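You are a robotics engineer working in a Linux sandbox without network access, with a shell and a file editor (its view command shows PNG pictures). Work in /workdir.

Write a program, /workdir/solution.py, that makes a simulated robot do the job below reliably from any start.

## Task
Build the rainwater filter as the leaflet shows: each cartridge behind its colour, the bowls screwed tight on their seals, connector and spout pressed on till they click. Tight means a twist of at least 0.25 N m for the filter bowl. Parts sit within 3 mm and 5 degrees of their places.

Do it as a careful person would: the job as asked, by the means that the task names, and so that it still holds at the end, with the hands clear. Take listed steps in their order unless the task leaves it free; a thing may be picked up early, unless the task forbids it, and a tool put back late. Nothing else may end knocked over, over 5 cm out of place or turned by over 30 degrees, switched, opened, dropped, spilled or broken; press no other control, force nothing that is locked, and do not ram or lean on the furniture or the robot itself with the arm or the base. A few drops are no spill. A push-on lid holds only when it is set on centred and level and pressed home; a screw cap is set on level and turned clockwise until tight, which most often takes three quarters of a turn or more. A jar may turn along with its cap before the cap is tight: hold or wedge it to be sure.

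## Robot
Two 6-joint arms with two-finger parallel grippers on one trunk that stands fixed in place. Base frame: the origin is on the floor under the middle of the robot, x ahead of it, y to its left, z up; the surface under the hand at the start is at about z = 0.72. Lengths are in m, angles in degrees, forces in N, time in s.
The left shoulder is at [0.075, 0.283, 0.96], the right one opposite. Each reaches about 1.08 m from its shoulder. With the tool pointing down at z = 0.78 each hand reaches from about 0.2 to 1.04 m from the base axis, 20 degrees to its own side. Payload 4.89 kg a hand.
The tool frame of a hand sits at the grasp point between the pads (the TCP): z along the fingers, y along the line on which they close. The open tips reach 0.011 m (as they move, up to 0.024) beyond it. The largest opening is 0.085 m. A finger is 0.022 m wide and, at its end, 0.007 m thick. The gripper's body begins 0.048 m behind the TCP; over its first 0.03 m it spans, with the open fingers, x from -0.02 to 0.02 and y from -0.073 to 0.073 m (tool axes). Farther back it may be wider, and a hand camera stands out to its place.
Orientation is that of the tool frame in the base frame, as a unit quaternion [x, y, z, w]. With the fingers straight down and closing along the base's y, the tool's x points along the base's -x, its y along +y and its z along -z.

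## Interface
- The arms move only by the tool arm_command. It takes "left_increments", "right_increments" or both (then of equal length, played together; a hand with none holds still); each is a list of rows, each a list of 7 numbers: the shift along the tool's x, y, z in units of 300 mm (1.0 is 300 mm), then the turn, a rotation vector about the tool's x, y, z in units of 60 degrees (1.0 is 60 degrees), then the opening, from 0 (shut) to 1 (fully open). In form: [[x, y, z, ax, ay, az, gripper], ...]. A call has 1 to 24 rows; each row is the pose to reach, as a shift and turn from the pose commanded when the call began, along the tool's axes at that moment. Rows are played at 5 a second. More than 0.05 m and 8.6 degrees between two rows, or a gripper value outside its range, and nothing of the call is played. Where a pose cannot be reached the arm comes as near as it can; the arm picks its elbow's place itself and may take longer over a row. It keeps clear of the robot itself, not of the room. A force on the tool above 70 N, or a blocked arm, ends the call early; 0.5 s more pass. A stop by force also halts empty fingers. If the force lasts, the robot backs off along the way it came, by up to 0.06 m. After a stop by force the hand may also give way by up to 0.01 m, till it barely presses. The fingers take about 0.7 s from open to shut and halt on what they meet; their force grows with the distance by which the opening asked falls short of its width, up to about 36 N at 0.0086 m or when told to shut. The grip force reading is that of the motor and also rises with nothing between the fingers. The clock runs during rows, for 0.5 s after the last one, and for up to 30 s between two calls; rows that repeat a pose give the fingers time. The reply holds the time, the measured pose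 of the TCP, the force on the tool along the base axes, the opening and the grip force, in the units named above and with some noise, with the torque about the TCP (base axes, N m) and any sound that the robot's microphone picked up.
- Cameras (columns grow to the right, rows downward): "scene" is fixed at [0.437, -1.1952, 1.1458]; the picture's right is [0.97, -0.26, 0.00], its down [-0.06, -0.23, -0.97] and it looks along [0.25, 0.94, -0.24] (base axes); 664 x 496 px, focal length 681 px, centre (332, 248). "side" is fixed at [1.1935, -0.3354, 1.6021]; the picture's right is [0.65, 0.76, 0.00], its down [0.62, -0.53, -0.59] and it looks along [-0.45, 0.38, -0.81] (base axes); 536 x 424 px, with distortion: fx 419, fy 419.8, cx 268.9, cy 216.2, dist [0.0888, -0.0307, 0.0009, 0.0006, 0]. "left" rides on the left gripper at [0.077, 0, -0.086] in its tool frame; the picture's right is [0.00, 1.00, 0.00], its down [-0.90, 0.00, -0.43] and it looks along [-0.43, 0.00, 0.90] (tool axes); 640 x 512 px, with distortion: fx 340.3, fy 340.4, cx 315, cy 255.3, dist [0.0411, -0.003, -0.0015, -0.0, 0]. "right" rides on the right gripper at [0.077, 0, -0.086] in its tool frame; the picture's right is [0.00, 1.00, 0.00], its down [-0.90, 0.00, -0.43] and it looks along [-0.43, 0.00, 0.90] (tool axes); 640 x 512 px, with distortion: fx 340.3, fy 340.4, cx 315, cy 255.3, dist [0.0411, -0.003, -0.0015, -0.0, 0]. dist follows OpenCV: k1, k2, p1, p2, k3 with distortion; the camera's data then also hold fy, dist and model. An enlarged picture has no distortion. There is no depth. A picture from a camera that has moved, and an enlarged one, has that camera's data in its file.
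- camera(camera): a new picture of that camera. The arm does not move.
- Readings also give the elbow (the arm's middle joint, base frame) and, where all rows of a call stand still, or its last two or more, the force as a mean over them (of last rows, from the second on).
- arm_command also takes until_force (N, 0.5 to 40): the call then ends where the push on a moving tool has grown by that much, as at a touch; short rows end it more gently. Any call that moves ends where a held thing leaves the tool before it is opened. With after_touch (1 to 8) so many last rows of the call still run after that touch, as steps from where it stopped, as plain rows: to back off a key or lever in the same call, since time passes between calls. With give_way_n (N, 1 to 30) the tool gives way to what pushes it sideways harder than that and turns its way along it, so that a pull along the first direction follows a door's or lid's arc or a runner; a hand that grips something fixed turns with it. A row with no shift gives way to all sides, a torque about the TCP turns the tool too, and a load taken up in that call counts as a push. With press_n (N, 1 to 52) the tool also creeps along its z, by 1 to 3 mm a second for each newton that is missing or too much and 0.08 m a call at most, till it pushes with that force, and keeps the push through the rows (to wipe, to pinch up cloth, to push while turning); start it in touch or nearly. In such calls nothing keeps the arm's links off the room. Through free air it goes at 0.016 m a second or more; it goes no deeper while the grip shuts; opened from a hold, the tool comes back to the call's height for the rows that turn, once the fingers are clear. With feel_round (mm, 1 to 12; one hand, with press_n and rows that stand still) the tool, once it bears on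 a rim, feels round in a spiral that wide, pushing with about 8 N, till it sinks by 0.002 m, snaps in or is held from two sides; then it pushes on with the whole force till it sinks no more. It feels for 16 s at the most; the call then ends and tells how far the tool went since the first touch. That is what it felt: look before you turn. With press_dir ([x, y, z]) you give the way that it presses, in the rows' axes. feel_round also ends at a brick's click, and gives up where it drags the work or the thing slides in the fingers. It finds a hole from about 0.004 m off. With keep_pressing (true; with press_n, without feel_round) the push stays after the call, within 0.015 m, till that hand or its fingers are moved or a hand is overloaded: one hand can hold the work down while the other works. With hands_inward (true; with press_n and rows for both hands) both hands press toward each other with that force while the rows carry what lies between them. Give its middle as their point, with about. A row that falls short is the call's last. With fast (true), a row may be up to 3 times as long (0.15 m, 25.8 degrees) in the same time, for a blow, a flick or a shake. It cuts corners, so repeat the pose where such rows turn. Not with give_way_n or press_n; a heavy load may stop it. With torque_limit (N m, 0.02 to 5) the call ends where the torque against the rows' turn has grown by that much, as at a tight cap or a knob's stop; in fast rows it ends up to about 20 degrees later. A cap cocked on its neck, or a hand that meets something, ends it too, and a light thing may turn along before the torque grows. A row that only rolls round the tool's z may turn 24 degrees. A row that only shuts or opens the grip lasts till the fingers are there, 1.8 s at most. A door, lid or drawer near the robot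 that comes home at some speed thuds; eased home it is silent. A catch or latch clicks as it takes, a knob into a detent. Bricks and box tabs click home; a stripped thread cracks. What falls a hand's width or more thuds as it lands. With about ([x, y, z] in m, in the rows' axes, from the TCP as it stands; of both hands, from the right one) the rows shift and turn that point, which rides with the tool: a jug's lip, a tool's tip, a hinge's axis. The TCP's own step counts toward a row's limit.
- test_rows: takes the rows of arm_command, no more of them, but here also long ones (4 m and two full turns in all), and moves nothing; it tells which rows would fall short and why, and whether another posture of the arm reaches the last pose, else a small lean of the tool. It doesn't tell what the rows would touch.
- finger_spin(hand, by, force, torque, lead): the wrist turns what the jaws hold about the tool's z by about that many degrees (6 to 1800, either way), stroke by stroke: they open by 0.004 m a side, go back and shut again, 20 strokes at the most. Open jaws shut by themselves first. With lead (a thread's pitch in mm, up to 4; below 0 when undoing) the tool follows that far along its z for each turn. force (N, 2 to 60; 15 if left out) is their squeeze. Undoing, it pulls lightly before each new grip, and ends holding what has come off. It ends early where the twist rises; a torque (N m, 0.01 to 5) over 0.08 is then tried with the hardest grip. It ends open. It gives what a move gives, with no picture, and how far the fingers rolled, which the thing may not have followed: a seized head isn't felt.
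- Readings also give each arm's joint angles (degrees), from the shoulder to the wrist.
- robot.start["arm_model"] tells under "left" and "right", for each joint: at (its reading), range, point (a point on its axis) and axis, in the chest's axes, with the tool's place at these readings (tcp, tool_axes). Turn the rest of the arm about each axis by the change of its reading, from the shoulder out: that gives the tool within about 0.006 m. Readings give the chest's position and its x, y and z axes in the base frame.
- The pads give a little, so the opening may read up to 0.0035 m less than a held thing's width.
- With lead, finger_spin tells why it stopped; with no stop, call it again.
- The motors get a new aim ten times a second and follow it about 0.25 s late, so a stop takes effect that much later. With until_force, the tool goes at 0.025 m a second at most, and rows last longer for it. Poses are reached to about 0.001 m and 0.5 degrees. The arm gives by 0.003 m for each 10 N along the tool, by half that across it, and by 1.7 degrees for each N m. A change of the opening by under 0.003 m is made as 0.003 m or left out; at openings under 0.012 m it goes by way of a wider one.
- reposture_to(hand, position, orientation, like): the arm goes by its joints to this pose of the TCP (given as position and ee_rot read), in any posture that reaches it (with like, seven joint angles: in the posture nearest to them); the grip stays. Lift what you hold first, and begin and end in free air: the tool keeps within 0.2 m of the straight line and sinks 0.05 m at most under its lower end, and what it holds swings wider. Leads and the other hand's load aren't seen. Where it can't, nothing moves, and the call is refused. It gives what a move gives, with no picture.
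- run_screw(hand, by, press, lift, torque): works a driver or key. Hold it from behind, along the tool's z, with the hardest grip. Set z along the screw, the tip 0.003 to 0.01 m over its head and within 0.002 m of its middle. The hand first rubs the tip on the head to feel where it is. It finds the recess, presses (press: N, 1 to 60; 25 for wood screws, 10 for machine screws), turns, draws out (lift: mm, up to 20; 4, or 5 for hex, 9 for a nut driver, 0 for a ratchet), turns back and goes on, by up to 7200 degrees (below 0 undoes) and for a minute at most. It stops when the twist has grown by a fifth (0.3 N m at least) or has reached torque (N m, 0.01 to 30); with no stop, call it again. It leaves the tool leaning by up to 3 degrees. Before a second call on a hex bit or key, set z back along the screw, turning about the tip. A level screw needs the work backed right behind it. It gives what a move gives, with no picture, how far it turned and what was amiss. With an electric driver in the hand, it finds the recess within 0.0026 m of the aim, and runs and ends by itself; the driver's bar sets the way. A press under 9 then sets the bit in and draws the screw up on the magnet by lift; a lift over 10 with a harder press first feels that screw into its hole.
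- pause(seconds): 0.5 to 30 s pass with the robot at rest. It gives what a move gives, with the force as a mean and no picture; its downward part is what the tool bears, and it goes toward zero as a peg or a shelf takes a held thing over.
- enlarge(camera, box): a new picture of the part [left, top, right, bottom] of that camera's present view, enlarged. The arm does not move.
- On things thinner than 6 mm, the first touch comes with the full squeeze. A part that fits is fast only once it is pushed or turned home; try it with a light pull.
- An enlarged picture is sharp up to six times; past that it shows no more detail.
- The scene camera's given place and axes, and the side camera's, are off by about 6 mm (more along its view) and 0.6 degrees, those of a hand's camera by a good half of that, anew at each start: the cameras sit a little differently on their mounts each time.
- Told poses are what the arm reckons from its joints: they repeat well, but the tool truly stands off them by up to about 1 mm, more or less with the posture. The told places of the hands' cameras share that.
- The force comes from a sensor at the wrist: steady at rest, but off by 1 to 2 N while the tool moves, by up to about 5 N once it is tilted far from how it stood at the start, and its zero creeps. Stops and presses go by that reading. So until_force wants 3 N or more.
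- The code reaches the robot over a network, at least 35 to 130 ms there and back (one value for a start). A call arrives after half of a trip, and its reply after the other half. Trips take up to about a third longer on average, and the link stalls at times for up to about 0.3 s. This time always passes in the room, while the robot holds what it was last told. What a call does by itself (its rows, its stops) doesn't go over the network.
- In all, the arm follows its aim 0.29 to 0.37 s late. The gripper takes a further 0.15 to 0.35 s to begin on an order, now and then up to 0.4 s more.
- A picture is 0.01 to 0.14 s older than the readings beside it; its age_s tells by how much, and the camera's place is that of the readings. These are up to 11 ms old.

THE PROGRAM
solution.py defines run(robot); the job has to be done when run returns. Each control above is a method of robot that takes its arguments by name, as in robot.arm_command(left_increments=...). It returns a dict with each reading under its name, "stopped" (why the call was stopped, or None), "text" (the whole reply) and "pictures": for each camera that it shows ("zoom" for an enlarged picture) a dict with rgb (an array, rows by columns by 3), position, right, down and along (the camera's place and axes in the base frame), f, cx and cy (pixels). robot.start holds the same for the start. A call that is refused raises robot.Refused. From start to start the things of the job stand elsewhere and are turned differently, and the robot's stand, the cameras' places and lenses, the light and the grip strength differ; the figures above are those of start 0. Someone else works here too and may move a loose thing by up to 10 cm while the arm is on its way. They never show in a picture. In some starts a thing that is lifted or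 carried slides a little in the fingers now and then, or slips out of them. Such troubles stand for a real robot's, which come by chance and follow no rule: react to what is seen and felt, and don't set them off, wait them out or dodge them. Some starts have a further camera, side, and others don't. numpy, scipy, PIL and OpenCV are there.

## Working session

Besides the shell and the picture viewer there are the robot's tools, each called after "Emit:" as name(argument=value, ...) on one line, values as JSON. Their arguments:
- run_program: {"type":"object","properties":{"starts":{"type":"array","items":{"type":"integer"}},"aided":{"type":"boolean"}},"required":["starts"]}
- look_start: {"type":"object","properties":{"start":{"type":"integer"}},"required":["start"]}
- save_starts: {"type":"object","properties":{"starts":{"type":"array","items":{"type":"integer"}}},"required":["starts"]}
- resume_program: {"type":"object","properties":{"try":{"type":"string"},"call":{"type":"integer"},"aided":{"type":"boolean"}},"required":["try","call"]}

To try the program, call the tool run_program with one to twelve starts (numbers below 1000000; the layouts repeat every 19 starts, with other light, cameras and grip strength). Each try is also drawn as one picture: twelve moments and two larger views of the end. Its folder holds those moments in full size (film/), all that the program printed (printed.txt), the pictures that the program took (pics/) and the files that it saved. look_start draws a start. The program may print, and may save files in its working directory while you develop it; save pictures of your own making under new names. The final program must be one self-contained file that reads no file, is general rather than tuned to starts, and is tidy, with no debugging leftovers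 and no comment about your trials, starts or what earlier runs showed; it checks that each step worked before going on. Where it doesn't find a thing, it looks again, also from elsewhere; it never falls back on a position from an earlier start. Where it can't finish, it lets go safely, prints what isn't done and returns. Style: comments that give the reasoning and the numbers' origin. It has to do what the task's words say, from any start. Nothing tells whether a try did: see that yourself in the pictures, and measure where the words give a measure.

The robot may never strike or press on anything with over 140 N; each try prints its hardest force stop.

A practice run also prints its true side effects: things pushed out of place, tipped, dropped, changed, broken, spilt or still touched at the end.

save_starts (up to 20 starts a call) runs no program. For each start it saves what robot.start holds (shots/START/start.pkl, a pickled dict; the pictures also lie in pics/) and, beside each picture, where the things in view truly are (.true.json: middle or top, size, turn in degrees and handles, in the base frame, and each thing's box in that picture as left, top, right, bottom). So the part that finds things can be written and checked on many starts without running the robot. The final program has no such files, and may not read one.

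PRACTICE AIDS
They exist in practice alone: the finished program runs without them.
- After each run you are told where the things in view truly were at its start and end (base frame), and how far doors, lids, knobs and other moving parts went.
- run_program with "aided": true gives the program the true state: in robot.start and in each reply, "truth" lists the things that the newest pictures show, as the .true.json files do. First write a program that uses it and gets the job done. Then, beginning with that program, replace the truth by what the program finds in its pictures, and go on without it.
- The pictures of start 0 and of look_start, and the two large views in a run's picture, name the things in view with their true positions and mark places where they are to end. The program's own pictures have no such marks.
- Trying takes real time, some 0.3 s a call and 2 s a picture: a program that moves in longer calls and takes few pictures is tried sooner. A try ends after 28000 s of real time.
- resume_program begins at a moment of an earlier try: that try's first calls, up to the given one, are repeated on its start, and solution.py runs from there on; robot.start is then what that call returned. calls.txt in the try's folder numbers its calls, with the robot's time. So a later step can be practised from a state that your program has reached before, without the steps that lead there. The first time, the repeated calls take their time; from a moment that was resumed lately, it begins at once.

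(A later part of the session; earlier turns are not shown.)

Emit:
run_program(starts=[190,191,192,193,194,195,196,197,198,199,200,201], aided=true)

```text
start 190: the program ran to its end; ended at 96 s after 35 calls; force stops 0; side effects: none; picture: runs/021_start190/film.png
truly, at the start (base frame, m): filter base middle [0.761, 0.009, 0.754], turned 163.0 degrees; bowl seal middle [0.62, -0.218, 0.735], turned -96.0 degrees; white cartridge middle [0.833, 0.277, 0.77], turned -96.0 degrees; bowl seal middle [0.705, -0.226, 0.735], turned -96.0 degrees; blue cartridge middle [0.658, 0.27, 0.77], turned -127.0 degrees; bowl seal middle [0.79, -0.234, 0.735], turned -96.0 degrees; black cartridge middle [0.737, 0.209, 0.77], turned -87.0 degrees; filter bowl middle [0.648, 0.353, 0.78], turned -85.0 degrees; filter bowl middle [0.74, 0.378, 0.78], turned -66.0 degrees; filter bowl middle [0.924, 0.372, 0.78], turned -109.0 degrees; hose connector middle [0.761, -0.405, 0.748], turned -59.0 degrees; swivel spout middle [0.914, -0.188, 0.735], turned 21.0 degrees; seal rest middle [0.705, -0.226, 0.726], turned -6.0 degrees; spout stand middle [0.911, -0.157, 0.735], turned -85.0 degrees
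truly, at the end (base frame, m): filter base middle [0.761, 0.009, 0.754], turned 163.0 degrees; bowl seal middle [0.62, -0.218, 0.735], turned -96.0 degrees; white cartridge middle [0.833, 0.277, 0.77], turned -96.0 degrees; bowl seal middle [0.705, -0.226, 0.735], turned -96.0 degrees; blue cartridge middle [0.658, 0.27, 0.77], turned -127.0 degrees; bowl seal middle [0.79, -0.234, 0.735], turned -96.0 degrees; black cartridge middle [0.737, 0.209, 0.77], turned -87.0 degrees; filter bowl middle [0.648, 0.353, 0.78], turned -85.0 degrees; filter bowl middle [0.74, 0.378, 0.78], turned -66.0 degrees; filter bowl middle [0.924, 0.372, 0.78], turned -109.0 degrees; hose connector middle [0.761, -0.405, 0.748], turned -59.0 degrees; swivel spout middle [0.914, -0.188, 0.735], turned 21.0 degrees; spout stand middle [0.911, -0.157, 0.735], turned -85.0 degrees; seal rest middle [0.705, -0.226, 0.726], turned -6.0 degrees; filter leaflet middle [1.092, 0.006, 0.853], turned -88.0 degrees

start 191: the program ran to its end; ended at 98 s after 35 calls; force stops 0; side effects: none; picture: runs/021_start191/film.png
truly, at the start (base frame, m): filter base middle [0.752, 0.02, 0.754], turned 9.0 degrees; bowl seal middle [0.637, -0.317, 0.735], turned -113.0 degrees; white cartridge middle [0.759, 0.186, 0.77], turned -104.0 degrees; bowl seal middle [0.715, -0.351, 0.735], turned -113.0 degrees; blue cartridge middle [0.654, 0.168, 0.77], turned 155.0 degrees; bowl seal middle [0.794, -0.384, 0.735], turned -113.0 degrees; black cartridge middle [0.823, 0.157, 0.77], turned -97.0 degrees; filter bowl middle [0.609, 0.39, 0.78], turned -154.0 degrees; filter bowl middle [0.777, 0.337, 0.78], turned -70.0 degrees; filter bowl middle [0.89, 0.345, 0.78], turned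 -60.0 degrees; hose connector middle [0.92, -0.454, 0.748], turned -124.0 degrees; swivel spout middle [0.808, -0.161, 0.798], turned -110.0 degrees; seal rest middle [0.715, -0.351, 0.726], turned -23.0 degrees; spout stand middle [0.817, -0.138, 0.735], turned -110.0 degrees
truly, at the end (base frame, m): filter base middle [0.752, 0.02, 0.754], turned 9.0 degrees; bowl seal middle [0.637, -0.317, 0.735], turned -113.0 degrees; white cartridge middle [0.759, 0.186, 0.77], turned -104.0 degrees; bowl seal middle [0.715, -0.351, 0.735], turned -113.0 degrees; blue cartridge middle [0.654, 0.168, 0.77], turned 155.0 degrees; bowl seal middle [0.794, -0.384, 0.735], turned -113.0 degrees; black cartridge middle [0.823, 0.157, 0.77], turned -97.0 degrees; filter bowl middle [0.609, 0.39, 0.78], turned -154.0 degrees; filter bowl middle [0.777, 0.337, 0.78], turned -70.0 degrees; filter bowl middle [0.89, 0.345, 0.78], turned -60.0 degrees; hose connector middle [0.92, -0.454, 0.748], turned -124.0 degrees; swivel spout middle [0.808, -0.161, 0.798], turned -110.0 degrees; spout stand middle [0.817, -0.138, 0.735], turned -110.0 degrees; seal rest middle [0.715, -0.351, 0.726], turned -23.0 degrees; filter leaflet middle [1.099, -0.032, 0.853], turned -87.0 degrees

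start 192: the program ran to its end; ended at 104 s after 36 calls; force stops 0; side effects: none; picture: runs/021_start192/film.png
truly, at the start (base frame, m): filter base middle [0.579, 0.418, 0.754], turned 130.0 degrees; bowl seal middle [0.643, 0.138, 0.735], turned -46.0 degrees; white cartridge middle [0.53, 0.65, 0.77], turned -17.0 degrees; bowl seal middle [0.705, 0.197, 0.735], turned -46.0 degrees; blue cartridge middle [0.337, 0.547, 0.77], turned -31.0 degrees; bowl seal middle [0.766, 0.255, 0.735], turned -46.0 degrees; black cartridge middle [0.409, 0.625, 0.77], turned 35.0 degrees; filter bowl middle [0.258, 0.611, 0.78], turned -21.0 degrees; filter bowl middle [0.3, 0.699, 0.78], turned -39.0 degrees; filter bowl middle [0.434, 0.748, 0.78], turned -64.0 degrees; hose connector middle [0.899, 0.163, 0.748], turned 99.0 degrees; swivel spout middle [0.828, 0.357, 0.798], turned -27.0 degrees; seal rest middle [0.705, 0.197, 0.726], turned 44.0 degrees
truly, at the end (base frame, m): filter base middle [0.579, 0.418, 0.754], turned 130.0 degrees; bowl seal middle [0.643, 0.138, 0.735], turned -46.0 degrees; white cartridge middle [0.53, 0.65, 0.77], turned -17.0 degrees; bowl seal middle [0.705, 0.197, 0.735], turned -46.0 degrees; blue cartridge middle [0.337, 0.547, 0.77], turned -31.0 degrees; bowl seal middle [0.766, 0.255, 0.735], turned -46.0 degrees; black cartridge middle [0.409, 0.625, 0.77], turned 35.0 degrees; filter bowl middle [0.258, 0.611, 0.78], turned -21.0 degrees; filter bowl middle [0.3, 0.699, 0.78], turned -39.0 degrees; filter bowl middle [0.434, 0.748, 0.78], turned -64.0 degrees; hose connector middle [0.899, 0.163, 0.748], turned 99.0 degrees; swivel spout middle [0.828, 0.357, 0.798], turned -27.0 degrees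; spout stand middle [0.806, 0.369, 0.735], turned -27.0 degrees; seal rest middle [0.705, 0.197, 0.726], turned 44.0 degrees; filter leaflet middle [0.763, 0.672, 0.853], turned -40.0 degrees

start 193: the program ran to its end; ended at 91 s after 32 calls; force stops 0; side effects: none; picture: runs/021_start193/film.png
truly, at the start (base frame, m): filter base middle [0.766, 0.06, 0.754], turned -14.0 degrees; bowl seal middle [0.622, -0.268, 0.735], turned -95.0 degrees; white cartridge middle [0.869, 0.208, 0.77], turned 22.0 degrees; bowl seal middle [0.707, -0.275, 0.735], turned -95.0 degrees; blue cartridge middle [0.7, 0.287, 0.77], turned -20.0 degrees; bowl seal middle [0.792, -0.281, 0.735], turned -95.0 degrees; black cartridge middle [0.767, 0.292, 0.77], turned -67.0 degrees; filter bowl middle [0.603, 0.341, 0.78], turned -123.0 degrees; filter bowl middle [0.732, 0.382, 0.78], turned -126.0 degrees; filter bowl middle [0.942, 0.357, 0.78], turned -84.0 degrees; hose connector middle [0.806, -0.455, 0.748], turned -127.0 degrees; swivel spout middle [0.915, -0.271, 0.735], turned -178.0 degrees; seal rest middle [0.707, -0.275, 0.726], turned -5.0 degrees; spout stand middle [0.892, -0.24, 0.735], turned -97.0 degrees
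truly, at the end (base frame, m): filter base middle [0.766, 0.06, 0.754], turned -14.0 degrees; bowl seal middle [0.622, -0.268, 0.735], turned -95.0 degrees; white cartridge middle [0.869, 0.208, 0.77], turned 22.0 degrees; bowl seal middle [0.707, -0.275, 0.735], turned -95.0 degrees; blue cartridge middle [0.7, 0.287, 0.77], turned -20.0 degrees; bowl seal middle [0.792, -0.281, 0.735], turned -95.0 degrees; black cartridge middle [0.767, 0.292, 0.77], turned -67.0 degrees; filter bowl middle [0.603, 0.341, 0.78], turned -123.0 degrees; filter bowl middle [0.732, 0.382, 0.78], turned -126.0 degrees; filter bowl middle [0.942, 0.357, 0.78], turned -84.0 degrees; hose connector middle [0.806, -0.455, 0.748], turned -127.0 degrees; swivel spout middle [0.915, -0.271, 0.735], turned -178.0 degrees; spout stand middle [0.892, -0.24, 0.735], turned -97.0 degrees; seal rest middle [0.707, -0.275, 0.726], turned -5.0 degrees; filter leaflet middle [1.089, 0.028, 0.853], turned -85.0 degrees

start 194: the program ran to its end; ended at 117 s after 40 calls; force stops 0; side effects: none; picture: runs/021_start194/film.png
truly, at the start (base frame, m): filter base middle [0.574, 0.392, 0.754], turned 151.0 degrees; bowl seal middle [0.692, 0.108, 0.735], turned -73.0 degrees; white cartridge middle [0.566, 0.719, 0.77], turned -21.0 degrees; bowl seal middle [0.773, 0.133, 0.735], turned -73.0 degrees; blue cartridge middle [0.386, 0.601, 0.77], turned -13.0 degrees; bowl seal middle [0.854, 0.158, 0.735], turned -73.0 degrees; black cartridge middle [0.587, 0.601, 0.77], turned -21.0 degrees; filter bowl middle [0.21, 0.59, 0.78], turned -26.0 degrees; filter bowl middle [0.333, 0.696, 0.78], turned -40.0 degrees; filter bowl middle [0.391, 0.765, 0.78], turned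 -46.0 degrees; hose connector middle [0.94, 0.258, 0.748], turned -55.0 degrees; swivel spout middle [0.958, 0.324, 0.728], turned -90.0 degrees; seal rest middle [0.773, 0.133, 0.726], turned 17.0 degrees
truly, at the end (base frame, m): filter base middle [0.574, 0.392, 0.754], turned 151.0 degrees; bowl seal middle [0.692, 0.108, 0.735], turned -73.0 degrees; white cartridge middle [0.566, 0.719, 0.77], turned -21.0 degrees; bowl seal middle [0.773, 0.133, 0.735], turned -73.0 degrees; blue cartridge middle [0.386, 0.601, 0.77], turned -13.0 degrees; bowl seal middle [0.854, 0.158, 0.735], turned -73.0 degrees; black cartridge middle [0.587, 0.601, 0.77], turned -21.0 degrees; filter bowl middle [0.21, 0.59, 0.78], turned -26.0 degrees; filter bowl middle [0.333, 0.696, 0.78], turned -40.0 degrees; filter bowl middle [0.391, 0.765, 0.78], turned -46.0 degrees; hose connector middle [0.94, 0.258, 0.748], turned -55.0 degrees; swivel spout middle [0.958, 0.324, 0.728], turned -90.0 degrees; spout stand middle [0.806, 0.382, 0.735], turned -45.0 degrees; seal rest middle [0.773, 0.133, 0.726], turned 17.0 degrees; filter leaflet middle [0.864, 0.61, 0.853], turned -46.0 degrees

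start 195: the program ran to its end; ended at 100 s after 36 calls; force stops 0; side effects: none; picture: runs/021_start195/film.png
truly, at the start (base frame, m): filter base middle [0.695, 0.013, 0.754], turned 94.0 degrees; bowl seal middle [0.542, -0.261, 0.735], turned -83.0 degrees; white cartridge middle [0.783, 0.259, 0.77], turned 88.0 degrees; bowl seal middle [0.627, -0.25, 0.735], turned -83.0 degrees; blue cartridge middle [0.565, 0.186, 0.77], turned -54.0 degrees; bowl seal middle [0.711, -0.239, 0.735], turned -83.0 degrees; black cartridge middle [0.68, 0.278, 0.77], turned -68.0 degrees; filter bowl middle [0.585, 0.372, 0.78], turned -127.0 degrees; filter bowl middle [0.7, 0.371, 0.78], turned -119.0 degrees; filter bowl middle [0.859, 0.409, 0.78], turned -85.0 degrees; hose connector middle [0.779, -0.365, 0.748], turned 111.0 degrees; swivel spout middle [0.808, -0.149, 0.798], turned -93.0 degrees; seal rest middle [0.627, -0.25, 0.726], turned 7.0 degrees; spout stand middle [0.81, -0.124, 0.735], turned -93.0 degrees
truly, at the end (base frame, m): filter base middle [0.695, 0.013, 0.754], turned 94.0 degrees; bowl seal middle [0.542, -0.261, 0.735], turned -83.0 degrees; white cartridge middle [0.783, 0.259, 0.77], turned 88.0 degrees; bowl seal middle [0.627, -0.25, 0.735], turned -83.0 degrees; blue cartridge middle [0.565, 0.186, 0.77], turned -54.0 degrees; bowl seal middle [0.711, -0.239, 0.735], turned -83.0 degrees; black cartridge middle [0.68, 0.278, 0.77], turned -68.0 degrees; filter bowl middle [0.585, 0.372, 0.78], turned -127.0 degrees; filter bowl middle [0.7, 0.371, 0.78], turned -119.0 degrees; filter bowl middle [0.859, 0.409, 0.78], turned -85.0 degrees; hose connector middle [0.779, -0.365, 0.748], turned 111.0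 degrees; swivel spout middle [0.808, -0.149, 0.798], turned -93.0 degrees; spout stand middle [0.81, -0.124, 0.735], turned -93.0 degrees; seal rest middle [0.627, -0.25, 0.726], turned 7.0 degrees; filter leaflet middle [0.997, 0.021, 0.853], turned -90.0 degrees

start 196: the program ran to its end; ended at 94 s after 34 calls; force stops 0; side effects: none; picture: runs/021_start196/film.png
truly, at the start (base frame, m): filter base middle [0.688, -0.062, 0.754], turned -107.0 degrees; bowl seal middle [0.644, -0.318, 0.735], turned -92.0 degrees; white cartridge middle [0.939, 0.123, 0.77], turned -90.0 degrees; bowl seal middle [0.729, -0.321, 0.735], turned -92.0 degrees; blue cartridge middle [0.6, 0.199, 0.77], turned -94.0 degrees; bowl seal middle [0.814, -0.324, 0.735], turned -92.0 degrees; black cartridge middle [0.725, 0.169, 0.77], turned -82.0 degrees; filter bowl middle [0.651, 0.322, 0.78], turned -150.0 degrees; filter bowl middle [0.75, 0.309, 0.78], turned -115.0 degrees; filter bowl middle [0.876, 0.322, 0.78], turned -81.0 degrees; hose connector middle [0.986, -0.372, 0.748], turned -155.0 degrees; swivel spout middle [0.887, -0.225, 0.728], turned 36.0 degrees; seal rest middle [0.729, -0.321, 0.726], turned -2.0 degrees; spout stand middle [0.893, -0.206, 0.735], turned -92.0 degrees
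truly, at the end (base frame, m): filter base middle [0.688, -0.062, 0.754], turned -107.0 degrees; bowl seal middle [0.644, -0.318, 0.735], turned -92.0 degrees; white cartridge middle [0.939, 0.123, 0.77], turned -90.0 degrees; bowl seal middle [0.729, -0.321, 0.735], turned -92.0 degrees; blue cartridge middle [0.6, 0.199, 0.77], turned -94.0 degrees; bowl seal middle [0.814, -0.324, 0.735], turned -92.0 degrees; black cartridge middle [0.725, 0.169, 0.77], turned -82.0 degrees; filter bowl middle [0.651, 0.322, 0.78], turned -150.0 degrees; filter bowl middle [0.75, 0.309, 0.78], turned -115.0 degrees; filter bowl middle [0.876, 0.322, 0.78], turned -81.0 degrees; hose connector middle [0.986, -0.372, 0.748], turned -155.0 degrees; swivel spout middle [0.887, -0.225, 0.728], turned 36.0 degrees; spout stand middle [0.893, -0.206, 0.735], turned -92.0 degrees; seal rest middle [0.729, -0.321, 0.726], turned -2.0 degrees; filter leaflet middle [1.099, 0.0, 0.853], turned -85.0 degrees

start 197: the program ran to its end; ended at 98 s after 35 calls; force stops 0; side effects: none; picture: runs/021_start197/film.png
truly, at the start (base frame, m): filter base middle [0.797, -0.128, 0.754], turned -5.0 degrees; bowl seal middle [0.663, -0.358, 0.735], turned -97.0 degrees; white cartridge middle [0.868, 0.131, 0.77], turned -80.0 degrees; bowl seal middle [0.748, -0.368, 0.735], turned -97.0 degrees; blue cartridge middle [0.817, 0.057, 0.77], turned -128.0 degrees; bowl seal middle [0.832, -0.378, 0.735], turned -97.0 degrees; black cartridge middle [0.748, 0.197, 0.77], turned -85.0 degrees; filter bowl middle [0.668, 0.254, 0.78], turned 158.0 degrees; filter bowl middle [0.776, 0.327, 0.78], turned -109.0 degrees; filter bowl middle [0.904, 0.334, 0.78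], turned -1.0 degrees; hose connector middle [0.826, -0.476, 0.748], turned 170.0 degrees; swivel spout middle [0.901, -0.299, 0.728], turned 2.0 degrees; seal rest middle [0.748, -0.368, 0.726], turned -7.0 degrees; spout stand middle [0.922, -0.267, 0.735], turned -97.0 degrees
truly, at the end (base frame, m): filter base middle [0.797, -0.128, 0.754], turned -5.0 degrees; bowl seal middle [0.663, -0.358, 0.735], turned -97.0 degrees; white cartridge middle [0.868, 0.131, 0.77], turned -80.0 degrees; bowl seal middle [0.748, -0.368, 0.735], turned -97.0 degrees; blue cartridge middle [0.817, 0.057, 0.77], turned -128.0 degrees; bowl seal middle [0.832, -0.378, 0.735], turned -97.0 degrees; black cartridge middle [0.748, 0.197, 0.77], turned -85.0 degrees; filter bowl middle [0.668, 0.254, 0.78], turned 158.0 degrees; filter bowl middle [0.776, 0.327, 0.78], turned -109.0 degrees; filter bowl middle [0.904, 0.334, 0.78], turned -1.0 degrees; hose connector middle [0.826, -0.476, 0.748], turned 170.0 degrees; swivel spout middle [0.901, -0.299, 0.728], turned 2.0 degrees; spout stand middle [0.922, -0.267, 0.735], turned -97.0 degrees; seal rest middle [0.748, -0.368, 0.726], turned -7.0 degrees; filter leaflet middle [1.134, -0.08, 0.853], turned -98.0 degrees

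start 198: the program ran to its end; ended at 101 s after 38 calls; force stops 0; side effects: none; picture: runs/021_start198/film.png
truly, at the start (base frame, m): filter base middle [0.754, 0.038, 0.754], turned 31.0 degrees; bowl seal middle [0.591, -0.35, 0.735], turned -90.0 degrees; white cartridge middle [0.868, 0.263, 0.77], turned -102.0 degrees; bowl seal middle [0.676, -0.351, 0.735], turned -90.0 degrees; blue cartridge middle [0.603, 0.254, 0.77], turned -80.0 degrees; bowl seal middle [0.761, -0.352, 0.735], turned -90.0 degrees; black cartridge middle [0.716, 0.235, 0.77], turned -131.0 degrees; filter bowl middle [0.603, 0.349, 0.78], turned -80.0 degrees; filter bowl middle [0.748, 0.316, 0.78], turned -72.0 degrees; filter bowl middle [0.85, 0.384, 0.78], turned -91.0 degrees; hose connector middle [0.922, -0.452, 0.748], turned 177.0 degrees; swivel spout middle [0.891, -0.343, 0.728], turned 58.0 degrees; seal rest middle [0.676, -0.351, 0.726], turned 0.0 degrees; spout stand middle [0.89, -0.2, 0.735], turned -90.0 degrees
truly, at the end (base frame, m): filter base middle [0.754, 0.038, 0.754], turned 31.0 degrees; bowl seal middle [0.591, -0.35, 0.735], turned -90.0 degrees; white cartridge middle [0.868, 0.263, 0.77], turned -102.0 degrees; bowl seal middle [0.676, -0.351, 0.735], turned -90.0 degrees; blue cartridge middle [0.603, 0.254, 0.77], turned -80.0 degrees; bowl seal middle [0.761, -0.352, 0.735], turned -90.0 degrees; black cartridge middle [0.716, 0.235, 0.77], turned -131.0 degrees; filter bowl middle [0.603, 0.349, 0.78], turned -80.0 degrees; filter bowl middle [0.748, 0.316, 0.78], turned -72.0 degrees; filter bowl middle [0.85, 0.384, 0.78], turned -91.0 degrees; hose connector middle [0.922, -0.452, 0.748], turned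 177.0 degrees; swivel spout middle [0.891, -0.343, 0.728], turned 58.0 degrees; spout stand middle [0.89, -0.2, 0.735], turned -90.0 degrees; seal rest middle [0.676, -0.351, 0.726], turned 0.0 degrees; filter leaflet middle [1.076, 0.058, 0.853], turned -83.0 degrees

start 199: the program ran to its end; ended at 87 s after 32 calls; force stops 0; side effects: none; picture: runs/021_start199/film.png
truly, at the start (base frame, m): filter base middle [0.699, -0.033, 0.754], turned -118.0 degrees; bowl seal middle [0.595, -0.284, 0.735], turned -98.0 degrees; white cartridge middle [0.877, 0.164, 0.77], turned -170.0 degrees; bowl seal middle [0.679, -0.296, 0.735], turned -98.0 degrees; blue cartridge middle [0.659, 0.202, 0.77], turned -59.0 degrees; bowl seal middle [0.763, -0.309, 0.735], turned -98.0 degrees; black cartridge middle [0.778, 0.271, 0.77], turned -66.0 degrees; filter bowl middle [0.633, 0.331, 0.78], turned -80.0 degrees; filter bowl middle [0.761, 0.346, 0.78], turned -83.0 degrees; filter bowl middle [0.891, 0.334, 0.78], turned -54.0 degrees; hose connector middle [0.924, -0.338, 0.748], turned 58.0 degrees; swivel spout middle [0.9, -0.227, 0.798], turned -88.0 degrees; seal rest middle [0.679, -0.296, 0.726], turned -8.0 degrees; spout stand middle [0.899, -0.202, 0.735], turned -88.0 degrees
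truly, at the end (base frame, m): filter base middle [0.699, -0.033, 0.754], turned -118.0 degrees; bowl seal middle [0.595, -0.284, 0.735], turned -98.0 degrees; white cartridge middle [0.877, 0.164, 0.77], turned -170.0 degrees; bowl seal middle [0.679, -0.296, 0.735], turned -98.0 degrees; blue cartridge middle [0.659, 0.202, 0.77], turned -59.0 degrees; bowl seal middle [0.763, -0.309, 0.735], turned -98.0 degrees; black cartridge middle [0.778, 0.271, 0.77], turned -66.0 degrees; filter bowl middle [0.633, 0.331, 0.78], turned -80.0 degrees; filter bowl middle [0.761, 0.346, 0.78], turned -83.0 degrees; filter bowl middle [0.891, 0.334, 0.78], turned -54.0 degrees; hose connector middle [0.924, -0.338, 0.748], turned 58.0 degrees; swivel spout middle [0.9, -0.227, 0.798], turned -88.0 degrees; spout stand middle [0.899, -0.202, 0.735], turned -88.0 degrees; seal rest middle [0.679, -0.296, 0.726], turned -8.0 degrees; filter leaflet middle [1.077, 0.009, 0.853], turned -85.0 degrees

start 200: the program ran to its end; ended at 164 s after 46 calls; force stops 0; side effects: none; picture: runs/021_start200/film.png
truly, at the start (base frame, m): filter base middle [0.749, 0.063, 0.754], turned 142.0 degrees; bowl seal middle [0.611, -0.26, 0.735], turned -90.0 degrees; white cartridge middle [0.816, 0.341, 0.77], turned -89.0 degrees; bowl seal middle [0.696, -0.26, 0.735], turned -90.0 degrees; blue cartridge middle [0.587, 0.276, 0.77], turned -27.0 degrees; bowl seal middle [0.781, -0.259, 0.735], turned -90.0 degrees; black cartridge middle [0.8, 0.281, 0.77], turned -168.0 degrees; filter bowl middle [0.648, 0.376, 0.78], turned 38.0 degrees; filter bowl middle [0.757, 0.428, 0.78], turned -72.0 degrees; filter bowl middle [0.955, 0.282, 0.78], turned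 -107.0 degrees; hose connector middle [0.756, -0.386, 0.748], turned -74.0 degrees; swivel spout middle [0.88, -0.222, 0.798], turned -102.0 degrees; seal rest middle [0.696, -0.26, 0.726], turned 0.0 degrees; spout stand middle [0.885, -0.198, 0.735], turned -102.0 degrees
truly, at the end (base frame, m): filter base middle [0.749, 0.063, 0.754], turned 142.0 degrees; bowl seal middle [0.611, -0.26, 0.735], turned -90.0 degrees; white cartridge middle [0.816, 0.341, 0.77], turned -89.0 degrees; bowl seal middle [0.696, -0.26, 0.735], turned -90.0 degrees; blue cartridge middle [0.587, 0.276, 0.77], turned -27.0 degrees; bowl seal middle [0.781, -0.259, 0.735], turned -90.0 degrees; black cartridge middle [0.8, 0.281, 0.77], turned -168.0 degrees; filter bowl middle [0.648, 0.376, 0.78], turned 38.0 degrees; filter bowl middle [0.757, 0.428, 0.78], turned -72.0 degrees; filter bowl middle [0.955, 0.282, 0.78], turned -107.0 degrees; hose connector middle [0.756, -0.386, 0.748], turned -74.0 degrees; swivel spout middle [0.88, -0.222, 0.798], turned -102.0 degrees
the spout is not to be seen

start 201: the program ran to its end; ended at 96 s after 34 calls; force stops 0; side effects: none; picture: runs/021_start201/film.png
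truly, at the start (base frame, m): filter base middle [0.76, 0.02, 0.754], turned -144.0 degrees; bowl seal middle [0.617, -0.353, 0.735], turned -60.0 degrees; white cartridge middle [0.862, 0.218, 0.77], turned -125.0 degrees; bowl seal middle [0.69, -0.311, 0.735], turned -60.0 degrees; blue cartridge middle [0.668, 0.242, 0.77], turned -111.0 degrees; bowl seal middle [0.764, -0.268, 0.735], turned -60.0 degrees; black cartridge middle [0.768, 0.223, 0.77], turned -60.0 degrees; filter bowl middle [0.668, 0.318, 0.78], turned -96.0 degrees; filter bowl middle [0.75, 0.299, 0.78], turned 82.0 degrees; filter bowl middle [0.911, 0.341, 0.78], turned 55.0 degrees; hose connector middle [0.942, -0.338, 0.748], turned -175.0 degrees; swivel spout middle [0.878, -0.221, 0.798], turned -96.0 degrees; seal rest middle [0.69, -0.311, 0.726], turned 30.0 degrees
truly, at the end (base frame, m): filter base middle [0.76, 0.02, 0.754], turned -144.0 degrees; bowl seal middle [0.617, -0.353, 0.735], turned -60.0 degrees; white cartridge middle [0.862, 0.218, 0.77], turned -125.0 degrees; bowl seal middle [0.69, -0.311, 0.735], turned -60.0 degrees; blue cartridge middle [0.668, 0.242, 0.77], turned -111.0 degrees; bowl seal middle [0.764, -0.268, 0.735], turned -60.0 degrees; black cartridge middle [0.768, 0.223, 0.77], turned -60.0 degrees; filter bowl middle [0.668, 0.318, 0.78], turned -96.0 degrees; filter bowl middle [0.75, 0.299, 0.78], turned 82.0 degrees; filter bowl middle [0.911, 0.341, 0.78], turned 55.0 degrees; hose connector middle [0.942, -0.338, 0.748], turned -175.0 degrees; swivel spout middle [0.878, -0.221, 0.798], turned -96.0 degrees; spout stand middle [0.88, -0.196, 0.735], turned -96.0 degrees; seal rest middle [0.69, -0.311, 0.726], turned 30.0 degrees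; filter leaflet middle [1.069, -0.002, 0.853], turned -84.0 degrees
```

Emit:
run_program(starts=[202,203,204,205,206,207,208], aided=true)

```text
start 202: the program ran to its end; ended at 100 s after 36 calls; force stops 0; side effects: none; picture: runs/022_start202/film.png
truly, at the start (base frame, m): filter base middle [0.551, 0.359, 0.754], turned -69.0 degrees; bowl seal middle [0.711, 0.105, 0.735], turned -31.0 degrees; white cartridge middle [0.516, 0.688, 0.77], turned -8.0 degrees; bowl seal middle [0.754, 0.178, 0.735], turned -31.0 degrees; blue cartridge middle [0.373, 0.501, 0.77], turned -156.0 degrees; bowl seal middle [0.796, 0.231, 0.741], turned 6.0 degrees; black cartridge middle [0.428, 0.627, 0.77], turned -48.0 degrees; filter bowl middle [0.217, 0.571, 0.78], turned -74.0 degrees; filter bowl middle [0.339, 0.66, 0.78], turned 5.0 degrees; filter bowl middle [0.446, 0.814, 0.78], turned -77.0 degrees; hose connector middle [0.91, 0.119, 0.748], turned -61.0 degrees; swivel spout middle [0.836, 0.257, 0.737], turned 164.0 degrees; seal rest middle [0.754, 0.178, 0.726], turned 59.0 degrees
truly, at the end (base frame, m): filter base middle [0.551, 0.359, 0.754], turned -69.0 degrees; bowl seal middle [0.711, 0.105, 0.735], turned -31.0 degrees; white cartridge middle [0.516, 0.688, 0.77], turned -8.0 degrees; bowl seal middle [0.754, 0.178, 0.735], turned -31.0 degrees; blue cartridge middle [0.373, 0.501, 0.77], turned -156.0 degrees; bowl seal middle [0.796, 0.231, 0.741], turned 6.0 degrees; black cartridge middle [0.428, 0.627, 0.77], turned -48.0 degrees; filter bowl middle [0.217, 0.571, 0.78], turned -74.0 degrees; filter bowl middle [0.339, 0.66, 0.78], turned 5.0 degrees; filter bowl middle [0.446, 0.814, 0.78],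 turned -77.0 degrees; hose connector middle [0.91, 0.119, 0.748], turned -61.0 degrees; swivel spout middle [0.836, 0.257, 0.737], turned 164.0 degrees; spout stand middle [0.806, 0.382, 0.735], turned -45.0 degrees; seal rest middle [0.754, 0.178, 0.726], turned 59.0 degrees; filter leaflet middle [0.881, 0.574, 0.853], turned -47.0 degrees

start 203: the program ran to its end; ended at 92 s after 35 calls; force stops 0; side effects: none; picture: runs/022_start203/film.png
truly, at the start (base frame, m): filter base middle [0.761, 0.008, 0.754], turned 176.0 degrees; bowl seal middle [0.6, -0.271, 0.735], turned -81.0 degrees; white cartridge middle [0.844, 0.276, 0.77], turned -103.0 degrees; bowl seal middle [0.684, -0.258, 0.735], turned -81.0 degrees; blue cartridge middle [0.714, 0.196, 0.77], turned -90.0 degrees; bowl seal middle [0.768, -0.245, 0.735], turned -81.0 degrees; black cartridge middle [0.702, 0.121, 0.77], turned -62.0 degrees; filter bowl middle [0.621, 0.373, 0.78], turned -71.0 degrees; filter bowl middle [0.728, 0.385, 0.78], turned -78.0 degrees; filter bowl middle [0.965, 0.299, 0.78], turned -72.0 degrees; hose connector middle [0.853, -0.369, 0.748], turned -170.0 degrees; swivel spout middle [0.869, -0.214, 0.734], turned 11.0 degrees; seal rest middle [0.684, -0.258, 0.726], turned 9.0 degrees
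truly, at the end (base frame, m): filter base middle [0.761, 0.008, 0.754], turned 176.0 degrees; bowl seal middle [0.6, -0.271, 0.735], turned -81.0 degrees; white cartridge middle [0.844, 0.276, 0.77], turned -103.0 degrees; bowl seal middle [0.684, -0.258, 0.735], turned -81.0 degrees; blue cartridge middle [0.714, 0.196, 0.77], turned -90.0 degrees; bowl seal middle [0.768, -0.245, 0.735], turned -81.0 degrees; black cartridge middle [0.702, 0.121, 0.77], turned -62.0 degrees; filter bowl middle [0.621, 0.373, 0.78], turned -71.0 degrees; filter bowl middle [0.728, 0.385, 0.78], turned -78.0 degrees; filter bowl middle [0.965, 0.299, 0.78], turned -72.0 degrees; hose connector middle [0.853, -0.369, 0.748], turned -170.0 degrees; swivel spout middle [0.869, -0.214, 0.734], turned 11.0 degrees; spout stand middle [0.89, -0.2, 0.735], turned -90.0 degrees; seal rest middle [0.684, -0.258, 0.726], turned 9.0 degrees; filter leaflet middle [1.073, -0.127, 0.853], turned -87.0 degrees

start 204: the program ran to its end; ended at 83 s after 32 calls; force stops 0; side effects: none; picture: runs/022_start204/film.png
truly, at the start (base frame, m): filter base middle [0.664, 0.031, 0.754], turned -100.0 degrees; bowl seal middle [0.557, -0.282, 0.735], turned -78.0 degrees; white cartridge middle [0.806, 0.324, 0.77], turned -59.0 degrees; bowl seal middle [0.64, -0.265, 0.735], turned -78.0 degrees; blue cartridge middle [0.53, 0.208, 0.77], turned -82.0 degrees; bowl seal middle [0.723, -0.247, 0.735], turned -78.0 degrees; black cartridge middle [0.812, 0.217, 0.77], turned -128.0 degrees; filter bowl middle [0.623, 0.353, 0.78], turned -92.0 degrees; filter bowl middle [0.709, 0.401, 0.78], turned -138.0 degrees; filter bowl middle [0.911, 0.394, 0.78], turned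 -100.0 degrees; hose connector middle [0.82, -0.42, 0.748], turned -93.0 degrees; swivel spout middle [0.897, -0.286, 0.728], turned 32.0 degrees; seal rest middle [0.64, -0.265, 0.726], turned 12.0 degrees; spout stand middle [0.84, -0.15, 0.735], turned -90.0 degrees
truly, at the end (base frame, m): filter base middle [0.664, 0.031, 0.754], turned -100.0 degrees; bowl seal middle [0.557, -0.282, 0.735], turned -78.0 degrees; white cartridge middle [0.806, 0.324, 0.77], turned -59.0 degrees; bowl seal middle [0.64, -0.265, 0.735], turned -78.0 degrees; blue cartridge middle [0.53, 0.208, 0.77], turned -82.0 degrees; bowl seal middle [0.723, -0.247, 0.735], turned -78.0 degrees; black cartridge middle [0.812, 0.217, 0.77], turned -128.0 degrees; filter bowl middle [0.623, 0.353, 0.78], turned -92.0 degrees; filter bowl middle [0.709, 0.401, 0.78], turned -138.0 degrees; filter bowl middle [0.911, 0.394, 0.78], turned -100.0 degrees; hose connector middle [0.82, -0.42, 0.748], turned -93.0 degrees; swivel spout middle [0.897, -0.286, 0.728], turned 32.0 degrees; spout stand middle [0.84, -0.15, 0.735], turned -90.0 degrees; seal rest middle [0.64, -0.265, 0.726], turned 12.0 degrees; filter leaflet middle [1.046, 0.083, 0.853], turned -88.0 degrees

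start 205: the program ran to its end; ended at 92 s after 34 calls; force stops 0; side effects: none; picture: runs/022_start205/film.png
truly, at the start (base frame, m): filter base middle [0.747, 0.118, 0.754], turned 0.0 degrees; bowl seal middle [0.61, -0.29, 0.735], turned -84.0 degrees; white cartridge middle [0.903, 0.267, 0.77], turned 160.0 degrees; bowl seal middle [0.695, -0.282, 0.735], turned -84.0 degrees; blue cartridge middle [0.626, 0.286, 0.77], turned -104.0 degrees; bowl seal middle [0.779, -0.273, 0.735], turned -84.0 degrees; black cartridge middle [0.731, 0.264, 0.77], turned -71.0 degrees; filter bowl middle [0.634, 0.371, 0.78], turned -92.0 degrees; filter bowl middle [0.751, 0.438, 0.78], turned -110.0 degrees; filter bowl middle [0.821, 0.34, 0.78], turned -86.0 degrees; hose connector middle [0.977, -0.298, 0.748], turned 152.0 degrees; swivel spout middle [0.786, -0.106, 0.735], turned 5.0 degrees; seal rest middle [0.695, -0.282, 0.726], turned 6.0 degrees; spout stand middle [0.77, -0.082, 0.735], turned -69.0 degrees
truly, at the end (base frame, m): filter base middle [0.747, 0.118, 0.754], turned 0.0 degrees; bowl seal middle [0.61, -0.29, 0.735], turned -84.0 degrees; white cartridge middle [0.903, 0.267, 0.77], turned 160.0 degrees; bowl seal middle [0.695, -0.282, 0.735], turned -84.0 degrees; blue cartridge middle [0.626, 0.286, 0.77], turned -104.0 degrees; bowl seal middle [0.779, -0.273, 0.735], turned -84.0 degrees; black cartridge middle [0.731, 0.264, 0.77], turned -71.0 degrees; filter bowl middle [0.634, 0.371, 0.78], turned -92.0 degrees; filter bowl middle [0.751, 0.438, 0.78], turned -110.0 degrees; filter bowl middle [0.821, 0.34, 0.78], turned -86.0 degrees; hose connector middle [0.977, -0.298, 0.748], turned 152.0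 degrees; swivel spout middle [0.786, -0.106, 0.735], turned 5.0 degrees; spout stand middle [0.77, -0.082, 0.735], turned -69.0 degrees; seal rest middle [0.695, -0.282, 0.726], turned 6.0 degrees; filter leaflet middle [1.083, 0.002, 0.853], turned -88.0 degrees

start 206: the program ran to its end; ended at 136 s after 41 calls; force stops 0; side effects: none; picture: runs/022_start206/film.png
truly, at the start (base frame, m): filter base middle [0.678, -0.034, 0.754], turned -73.0 degrees; bowl seal middle [0.618, -0.323, 0.735], turned -94.0 degrees; white cartridge middle [0.846, 0.166, 0.77], turned -64.0 degrees; bowl seal middle [0.703, -0.329, 0.735], turned -94.0 degrees; blue cartridge middle [0.637, 0.191, 0.77], turned -83.0 degrees; bowl seal middle [0.788, -0.334, 0.735], turned -94.0 degrees; black cartridge middle [0.746, 0.256, 0.77], turned -156.0 degrees; filter bowl middle [0.642, 0.301, 0.78], turned -99.0 degrees; filter bowl middle [0.775, 0.34, 0.78], turned -90.0 degrees; filter bowl middle [0.869, 0.32, 0.78], turned -122.0 degrees; hose connector middle [0.905, -0.441, 0.748], turned -116.0 degrees; swivel spout middle [0.796, -0.16, 0.745], turned 78.0 degrees; seal rest middle [0.703, -0.329, 0.726], turned -4.0 degrees; spout stand middle [0.834, -0.138, 0.735], turned -86.0 degrees
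truly, at the end (base frame, m): filter base middle [0.678, -0.034, 0.754], turned -73.0 degrees; bowl seal middle [0.618, -0.323, 0.735], turned -94.0 degrees; white cartridge middle [0.846, 0.166, 0.77], turned -64.0 degrees; bowl seal middle [0.703, -0.329, 0.735], turned -94.0 degrees; blue cartridge middle [0.637, 0.191, 0.77], turned -83.0 degrees; bowl seal middle [0.788, -0.334, 0.735], turned -94.0 degrees; black cartridge middle [0.746, 0.256, 0.77], turned -156.0 degrees; filter bowl middle [0.642, 0.301, 0.78], turned -99.0 degrees; filter bowl middle [0.775, 0.34, 0.78], turned -90.0 degrees; filter bowl middle [0.869, 0.32, 0.78], turned -122.0 degrees; hose connector middle [0.905, -0.441, 0.748], turned -116.0 degrees; swivel spout middle [0.796, -0.16, 0.745], turned 78.0 degrees

start 207: the program ran to its end; ended at 95 s after 37 calls; force stops 0; side effects: none; picture: runs/022_start207/film.png
truly, at the start (base frame, m): filter base middle [0.794, -0.012, 0.754], turned 178.0 degrees; bowl seal middle [0.702, -0.332, 0.735], turned -82.0 degrees; white cartridge middle [0.807, 0.163, 0.77], turned -101.0 degrees; bowl seal middle [0.787, -0.32, 0.735], turned -82.0 degrees; blue cartridge middle [0.703, 0.164, 0.77], turned -90.0 degrees; bowl seal middle [0.871, -0.308, 0.735], turned -82.0 degrees; black cartridge middle [0.819, 0.087, 0.77], turned -84.0 degrees; filter bowl middle [0.672, 0.336, 0.78], turned -81.0 degrees; filter bowl middle [0.794, 0.267, 0.78], turned -56.0 degrees; filter bowl middle [0.991, 0.284, 0.78], turned 140.0 degrees; hose connector middle [1.053, -0.385, 0.748], turned 75.0 degrees; swivel spout middle [0.93, -0.205, 0.735], turned -177.0 degrees; seal rest middle [0.787, -0.32, 0.726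], turned 8.0 degrees
truly, at the end (base frame, m): filter base middle [0.794, -0.012, 0.754], turned 178.0 degrees; bowl seal middle [0.702, -0.332, 0.735], turned -82.0 degrees; white cartridge middle [0.807, 0.163, 0.77], turned -101.0 degrees; bowl seal middle [0.787, -0.32, 0.735], turned -82.0 degrees; blue cartridge middle [0.703, 0.164, 0.77], turned -90.0 degrees; bowl seal middle [0.871, -0.308, 0.735], turned -82.0 degrees; black cartridge middle [0.819, 0.087, 0.77], turned -84.0 degrees; filter bowl middle [0.672, 0.336, 0.78], turned -81.0 degrees; filter bowl middle [0.794, 0.267, 0.78], turned -56.0 degrees; filter bowl middle [0.991, 0.284, 0.78], turned 140.0 degrees; hose connector middle [1.053, -0.385, 0.748], turned 75.0 degrees; swivel spout middle [0.93, -0.205, 0.735], turned -177.0 degrees; spout stand middle [0.928, -0.179, 0.735], turned -82.0 degrees; seal rest middle [0.787, -0.32, 0.726], turned 8.0 degrees; filter leaflet middle [1.123, -0.044, 0.853], turned -84.0 degrees

start 208: the program ran to its end; ended at 113 s after 42 calls; force stops 0; side effects: none; picture: runs/022_start208/film.png
truly, at the start (base frame, m): filter base middle [0.78, 0.007, 0.754], turned -4.0 degrees; bowl seal middle [0.675, -0.336, 0.735], turned -70.0 degrees; white cartridge middle [0.811, 0.309, 0.77], turned 45.0 degrees; bowl seal middle [0.755, -0.307, 0.735], turned -70.0 degrees; blue cartridge middle [0.809, 0.198, 0.77], turned -36.0 degrees; bowl seal middle [0.835, -0.279, 0.735], turned -70.0 degrees; black cartridge middle [0.675, 0.15, 0.77], turned 41.0 degrees; filter bowl middle [0.726, 0.37, 0.78], turned -88.0 degrees; filter bowl middle [0.817, 0.431, 0.78], turned -68.0 degrees; filter bowl middle [0.981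, 0.313, 0.78], turned -72.0 degrees; hose connector middle [0.922, -0.276, 0.748], turned -122.0 degrees; swivel spout middle [0.837, -0.143, 0.798], turned -120.0 degrees; seal rest middle [0.755, -0.307, 0.726], turned 20.0 degrees
truly, at the end (base frame, m): filter base middle [0.78, 0.007, 0.754], turned -4.0 degrees; bowl seal middle [0.675, -0.336, 0.735], turned -70.0 degrees; white cartridge middle [0.811, 0.309, 0.77], turned 45.0 degrees; bowl seal middle [0.755, -0.307, 0.735], turned -70.0 degrees; blue cartridge middle [0.809, 0.198, 0.77], turned -36.0 degrees; bowl seal middle [0.835, -0.279, 0.735], turned -70.0 degrees; black cartridge middle [0.675, 0.15, 0.77], turned 41.0 degrees; filter bowl middle [0.726, 0.37, 0.78], turned -88.0 degrees; filter bowl middle [0.817, 0.431, 0.78], turned -68.0 degrees; filter bowl middle [0.981, 0.313, 0.78], turned -72.0 degrees; hose connector middle [0.922, -0.276, 0.748], turned -122.0 degrees; swivel spout middle [0.837, -0.143, 0.798], turned -120.0 degrees; spout stand middle [0.849, -0.121, 0.735], turned -120.0 degrees; seal rest middle [0.755, -0.307, 0.726], turned 20.0 degrees; filter leaflet middle [1.128, -0.057, 0.853], turned -97.0 degrees
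```

```bash
cd /workdir; for s in $(seq 190 208); do d=$(ls -d runs/*_start$s | tail -1); echo "$s $(grep -E 'find spout|THING spout' $d/log.txt | tail -1 | cut -c12- | sed -E 's/ +/ /g') $(grep -c 'find spout' $d/log.txt) r=$(grep 'refine spout' $d/log.txt | awk '{for(i=1;i<NF;i++) if($i=="rating") print $(i+1)}' | sort -r | head -1) | $(grep THING $d/log.txt | grep False | awk '{print $4}' | xargs) $(grep -E 'Error|PRINT' $d/log.txt | cut -c12-80)"; done
```

```text
190 THING spout True (867.5 -134.6 748.1|h20.7 t101.0) err [-1.4 1.2 -0.2] yaw -0.3 tilt 100.0 1 r=0.48 |  
191 THING spout True (815.7 -136.9 732.0|h-110.6 t0.0) err [-0.9 1.4 -0.1] yaw -0.6 tilt 0.0 1 r=0.43 |  
192 THING spout True (806.5 368.9 732.0|h-26.3 t0.0) err [ 0.2 1.2 -0.1] yaw 0.7 tilt 0.0 1 r=0.45 |  
193 THING spout True (940.1 -335.3 729.3|h-178.1 t89.0) err [-0.9 0.8 -1.6] yaw -0.1 tilt 89.0 1 r=0.44 |  
194 THING spout True (891.9 349.3 733.6|h-91.2 t94.1) err [-0.8 -0. 0. ] yaw -1.2 tilt 94.0 3 r=0.37 |  
195 THING spout True (809.4 -124.2 732.0|h-89.7 t0.0) err [ 1.5 0.6 -0.1] yaw 3.3 tilt 0.0 1 r=0.41 |  
196 THING spout True (828.0 -186.4 733.5|h36.5 t94.6) err [-0.4 0.1 0.4] yaw 0.5 tilt 94.0 1 r=0.51 |  
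197 THING spout True (873.4 -233.6 733.0|h2.6 t94.1) err [-0.5 0.8 0.2] yaw 0.6 tilt 94.0 1 r=0.41 |  
198 THING spout True (821.6 -327.8 734.6|h57.8 t94.6) err [-0.9 0.6 1. ] yaw -0.2 tilt 94.0 1 r=0.46 |  
199 THING spout True (898.9 -202.5 732.0|h-88.4 t0.0) err [-0.4 0.4 -0.1] yaw -0.4 tilt 0.0 1 r=0.45 |  
200 THING spout False (885.4 -196.5 729.2|h0.0 t0.0) err [29.6 25.5 -2.9] yaw 102.0 tilt 0.0 6 r=0.32 | spout PRINT the spout is not to be seen
201 THING spout True (881.1 -196.3 732.0|h-98.0 t0.0) err [-0.3 0.8 -0.1] yaw -2.0 tilt 0.0 2 r=0.34 |  
202 THING spout True (877.8 315.5 732.5|h164.6 t96.0) err [ 0.1 2. -4.6] yaw 0.6 tilt 96.0 2 r=0.37 |  
203 THING spout True (855.2 -282.4 733.7|h10.2 t95.1) err [-0.9 0.7 -2.1] yaw -0.8 tilt 95.0 1 r=0.48 |  
204 THING spout True (838.9 -242.4 734.8|h31.9 t94.8) err [-2.8 0.5 1.1] yaw -0.1 tilt 94.0 1 r=0.42 |  
205 THING spout True (756.4 -42.8 747.5|h5.3 t99.5) err [-0.4 0.6 -0.2] yaw 0.3 tilt 99.0 1 r=0.42 |  
206 THING spout True (520.1 208.6 733.4|h176.5 t94.0) err [-296. 435.8 -16.2] yaw 98.5 tilt 73.0 5 r=0.34 |  
207 THING spout True (958.8 -269.1 729.9|h-176.3 t86.2) err [ 0.4 -0. -1.2] yaw 0.7 tilt 86.0 1 r=0.42 |  
208 THING spout True (848.5 -121.5 732.0|h-119.5 t0.0) err [-0.4 0.4 -0.1] yaw 0.5 tilt 0.0 1 r=0.41 | rest 
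```

```bash
cd /workdir; ls; wc -l src/*.py; ls runs | tail -8
```

```text
build.py
cal.pkl
cuts.pkl
e.py
e1.py
ed.py
last.sh
lg.sh
m1.py
m2.py
mock.py
mont.py
o1.txt
o2.txt
pics
replay.py
runs
sf.py
shots
solution.py
spouts.pkl
src
src_bak1
start0
summ.py
summ.txt
summ2.py
t1.py
t10.py
t11.py
t12.py
t13.py
t14.py
t15.py
t16.py
t17.py
t17b.py
t18.py
t19.py
t2.py
t20.py
t21.py
t22.py
t23.py
t24.py
t25.py
t26.py
t27.py
t3.py
t4.py
t5.py
t6.py
t7.py
t8.py
t9.py
t_cal.py
tint.pkl
v
   113 src/a_head.py
    67 src/b_arm.py
    63 src/c_models.py
   163 src/c_shapes.py
   142 src/collect.py
   137 src/d_view.py
    11 src/data.py
    75 src/dev.py
   128 src/e_see.py
    63 src/exp_lib.py
    81 src/f_search.py
   116 src/g_hand.py
   153 src/h_plan.py
   302 src/i_bench.py
   507 src/j_job.py
    31 src/tools.py
   108 src/z_dev.py
  2260 total
021_start201
022_start202
022_start203
022_start204
022_start205
022_start206
022_start207
022_start208
```

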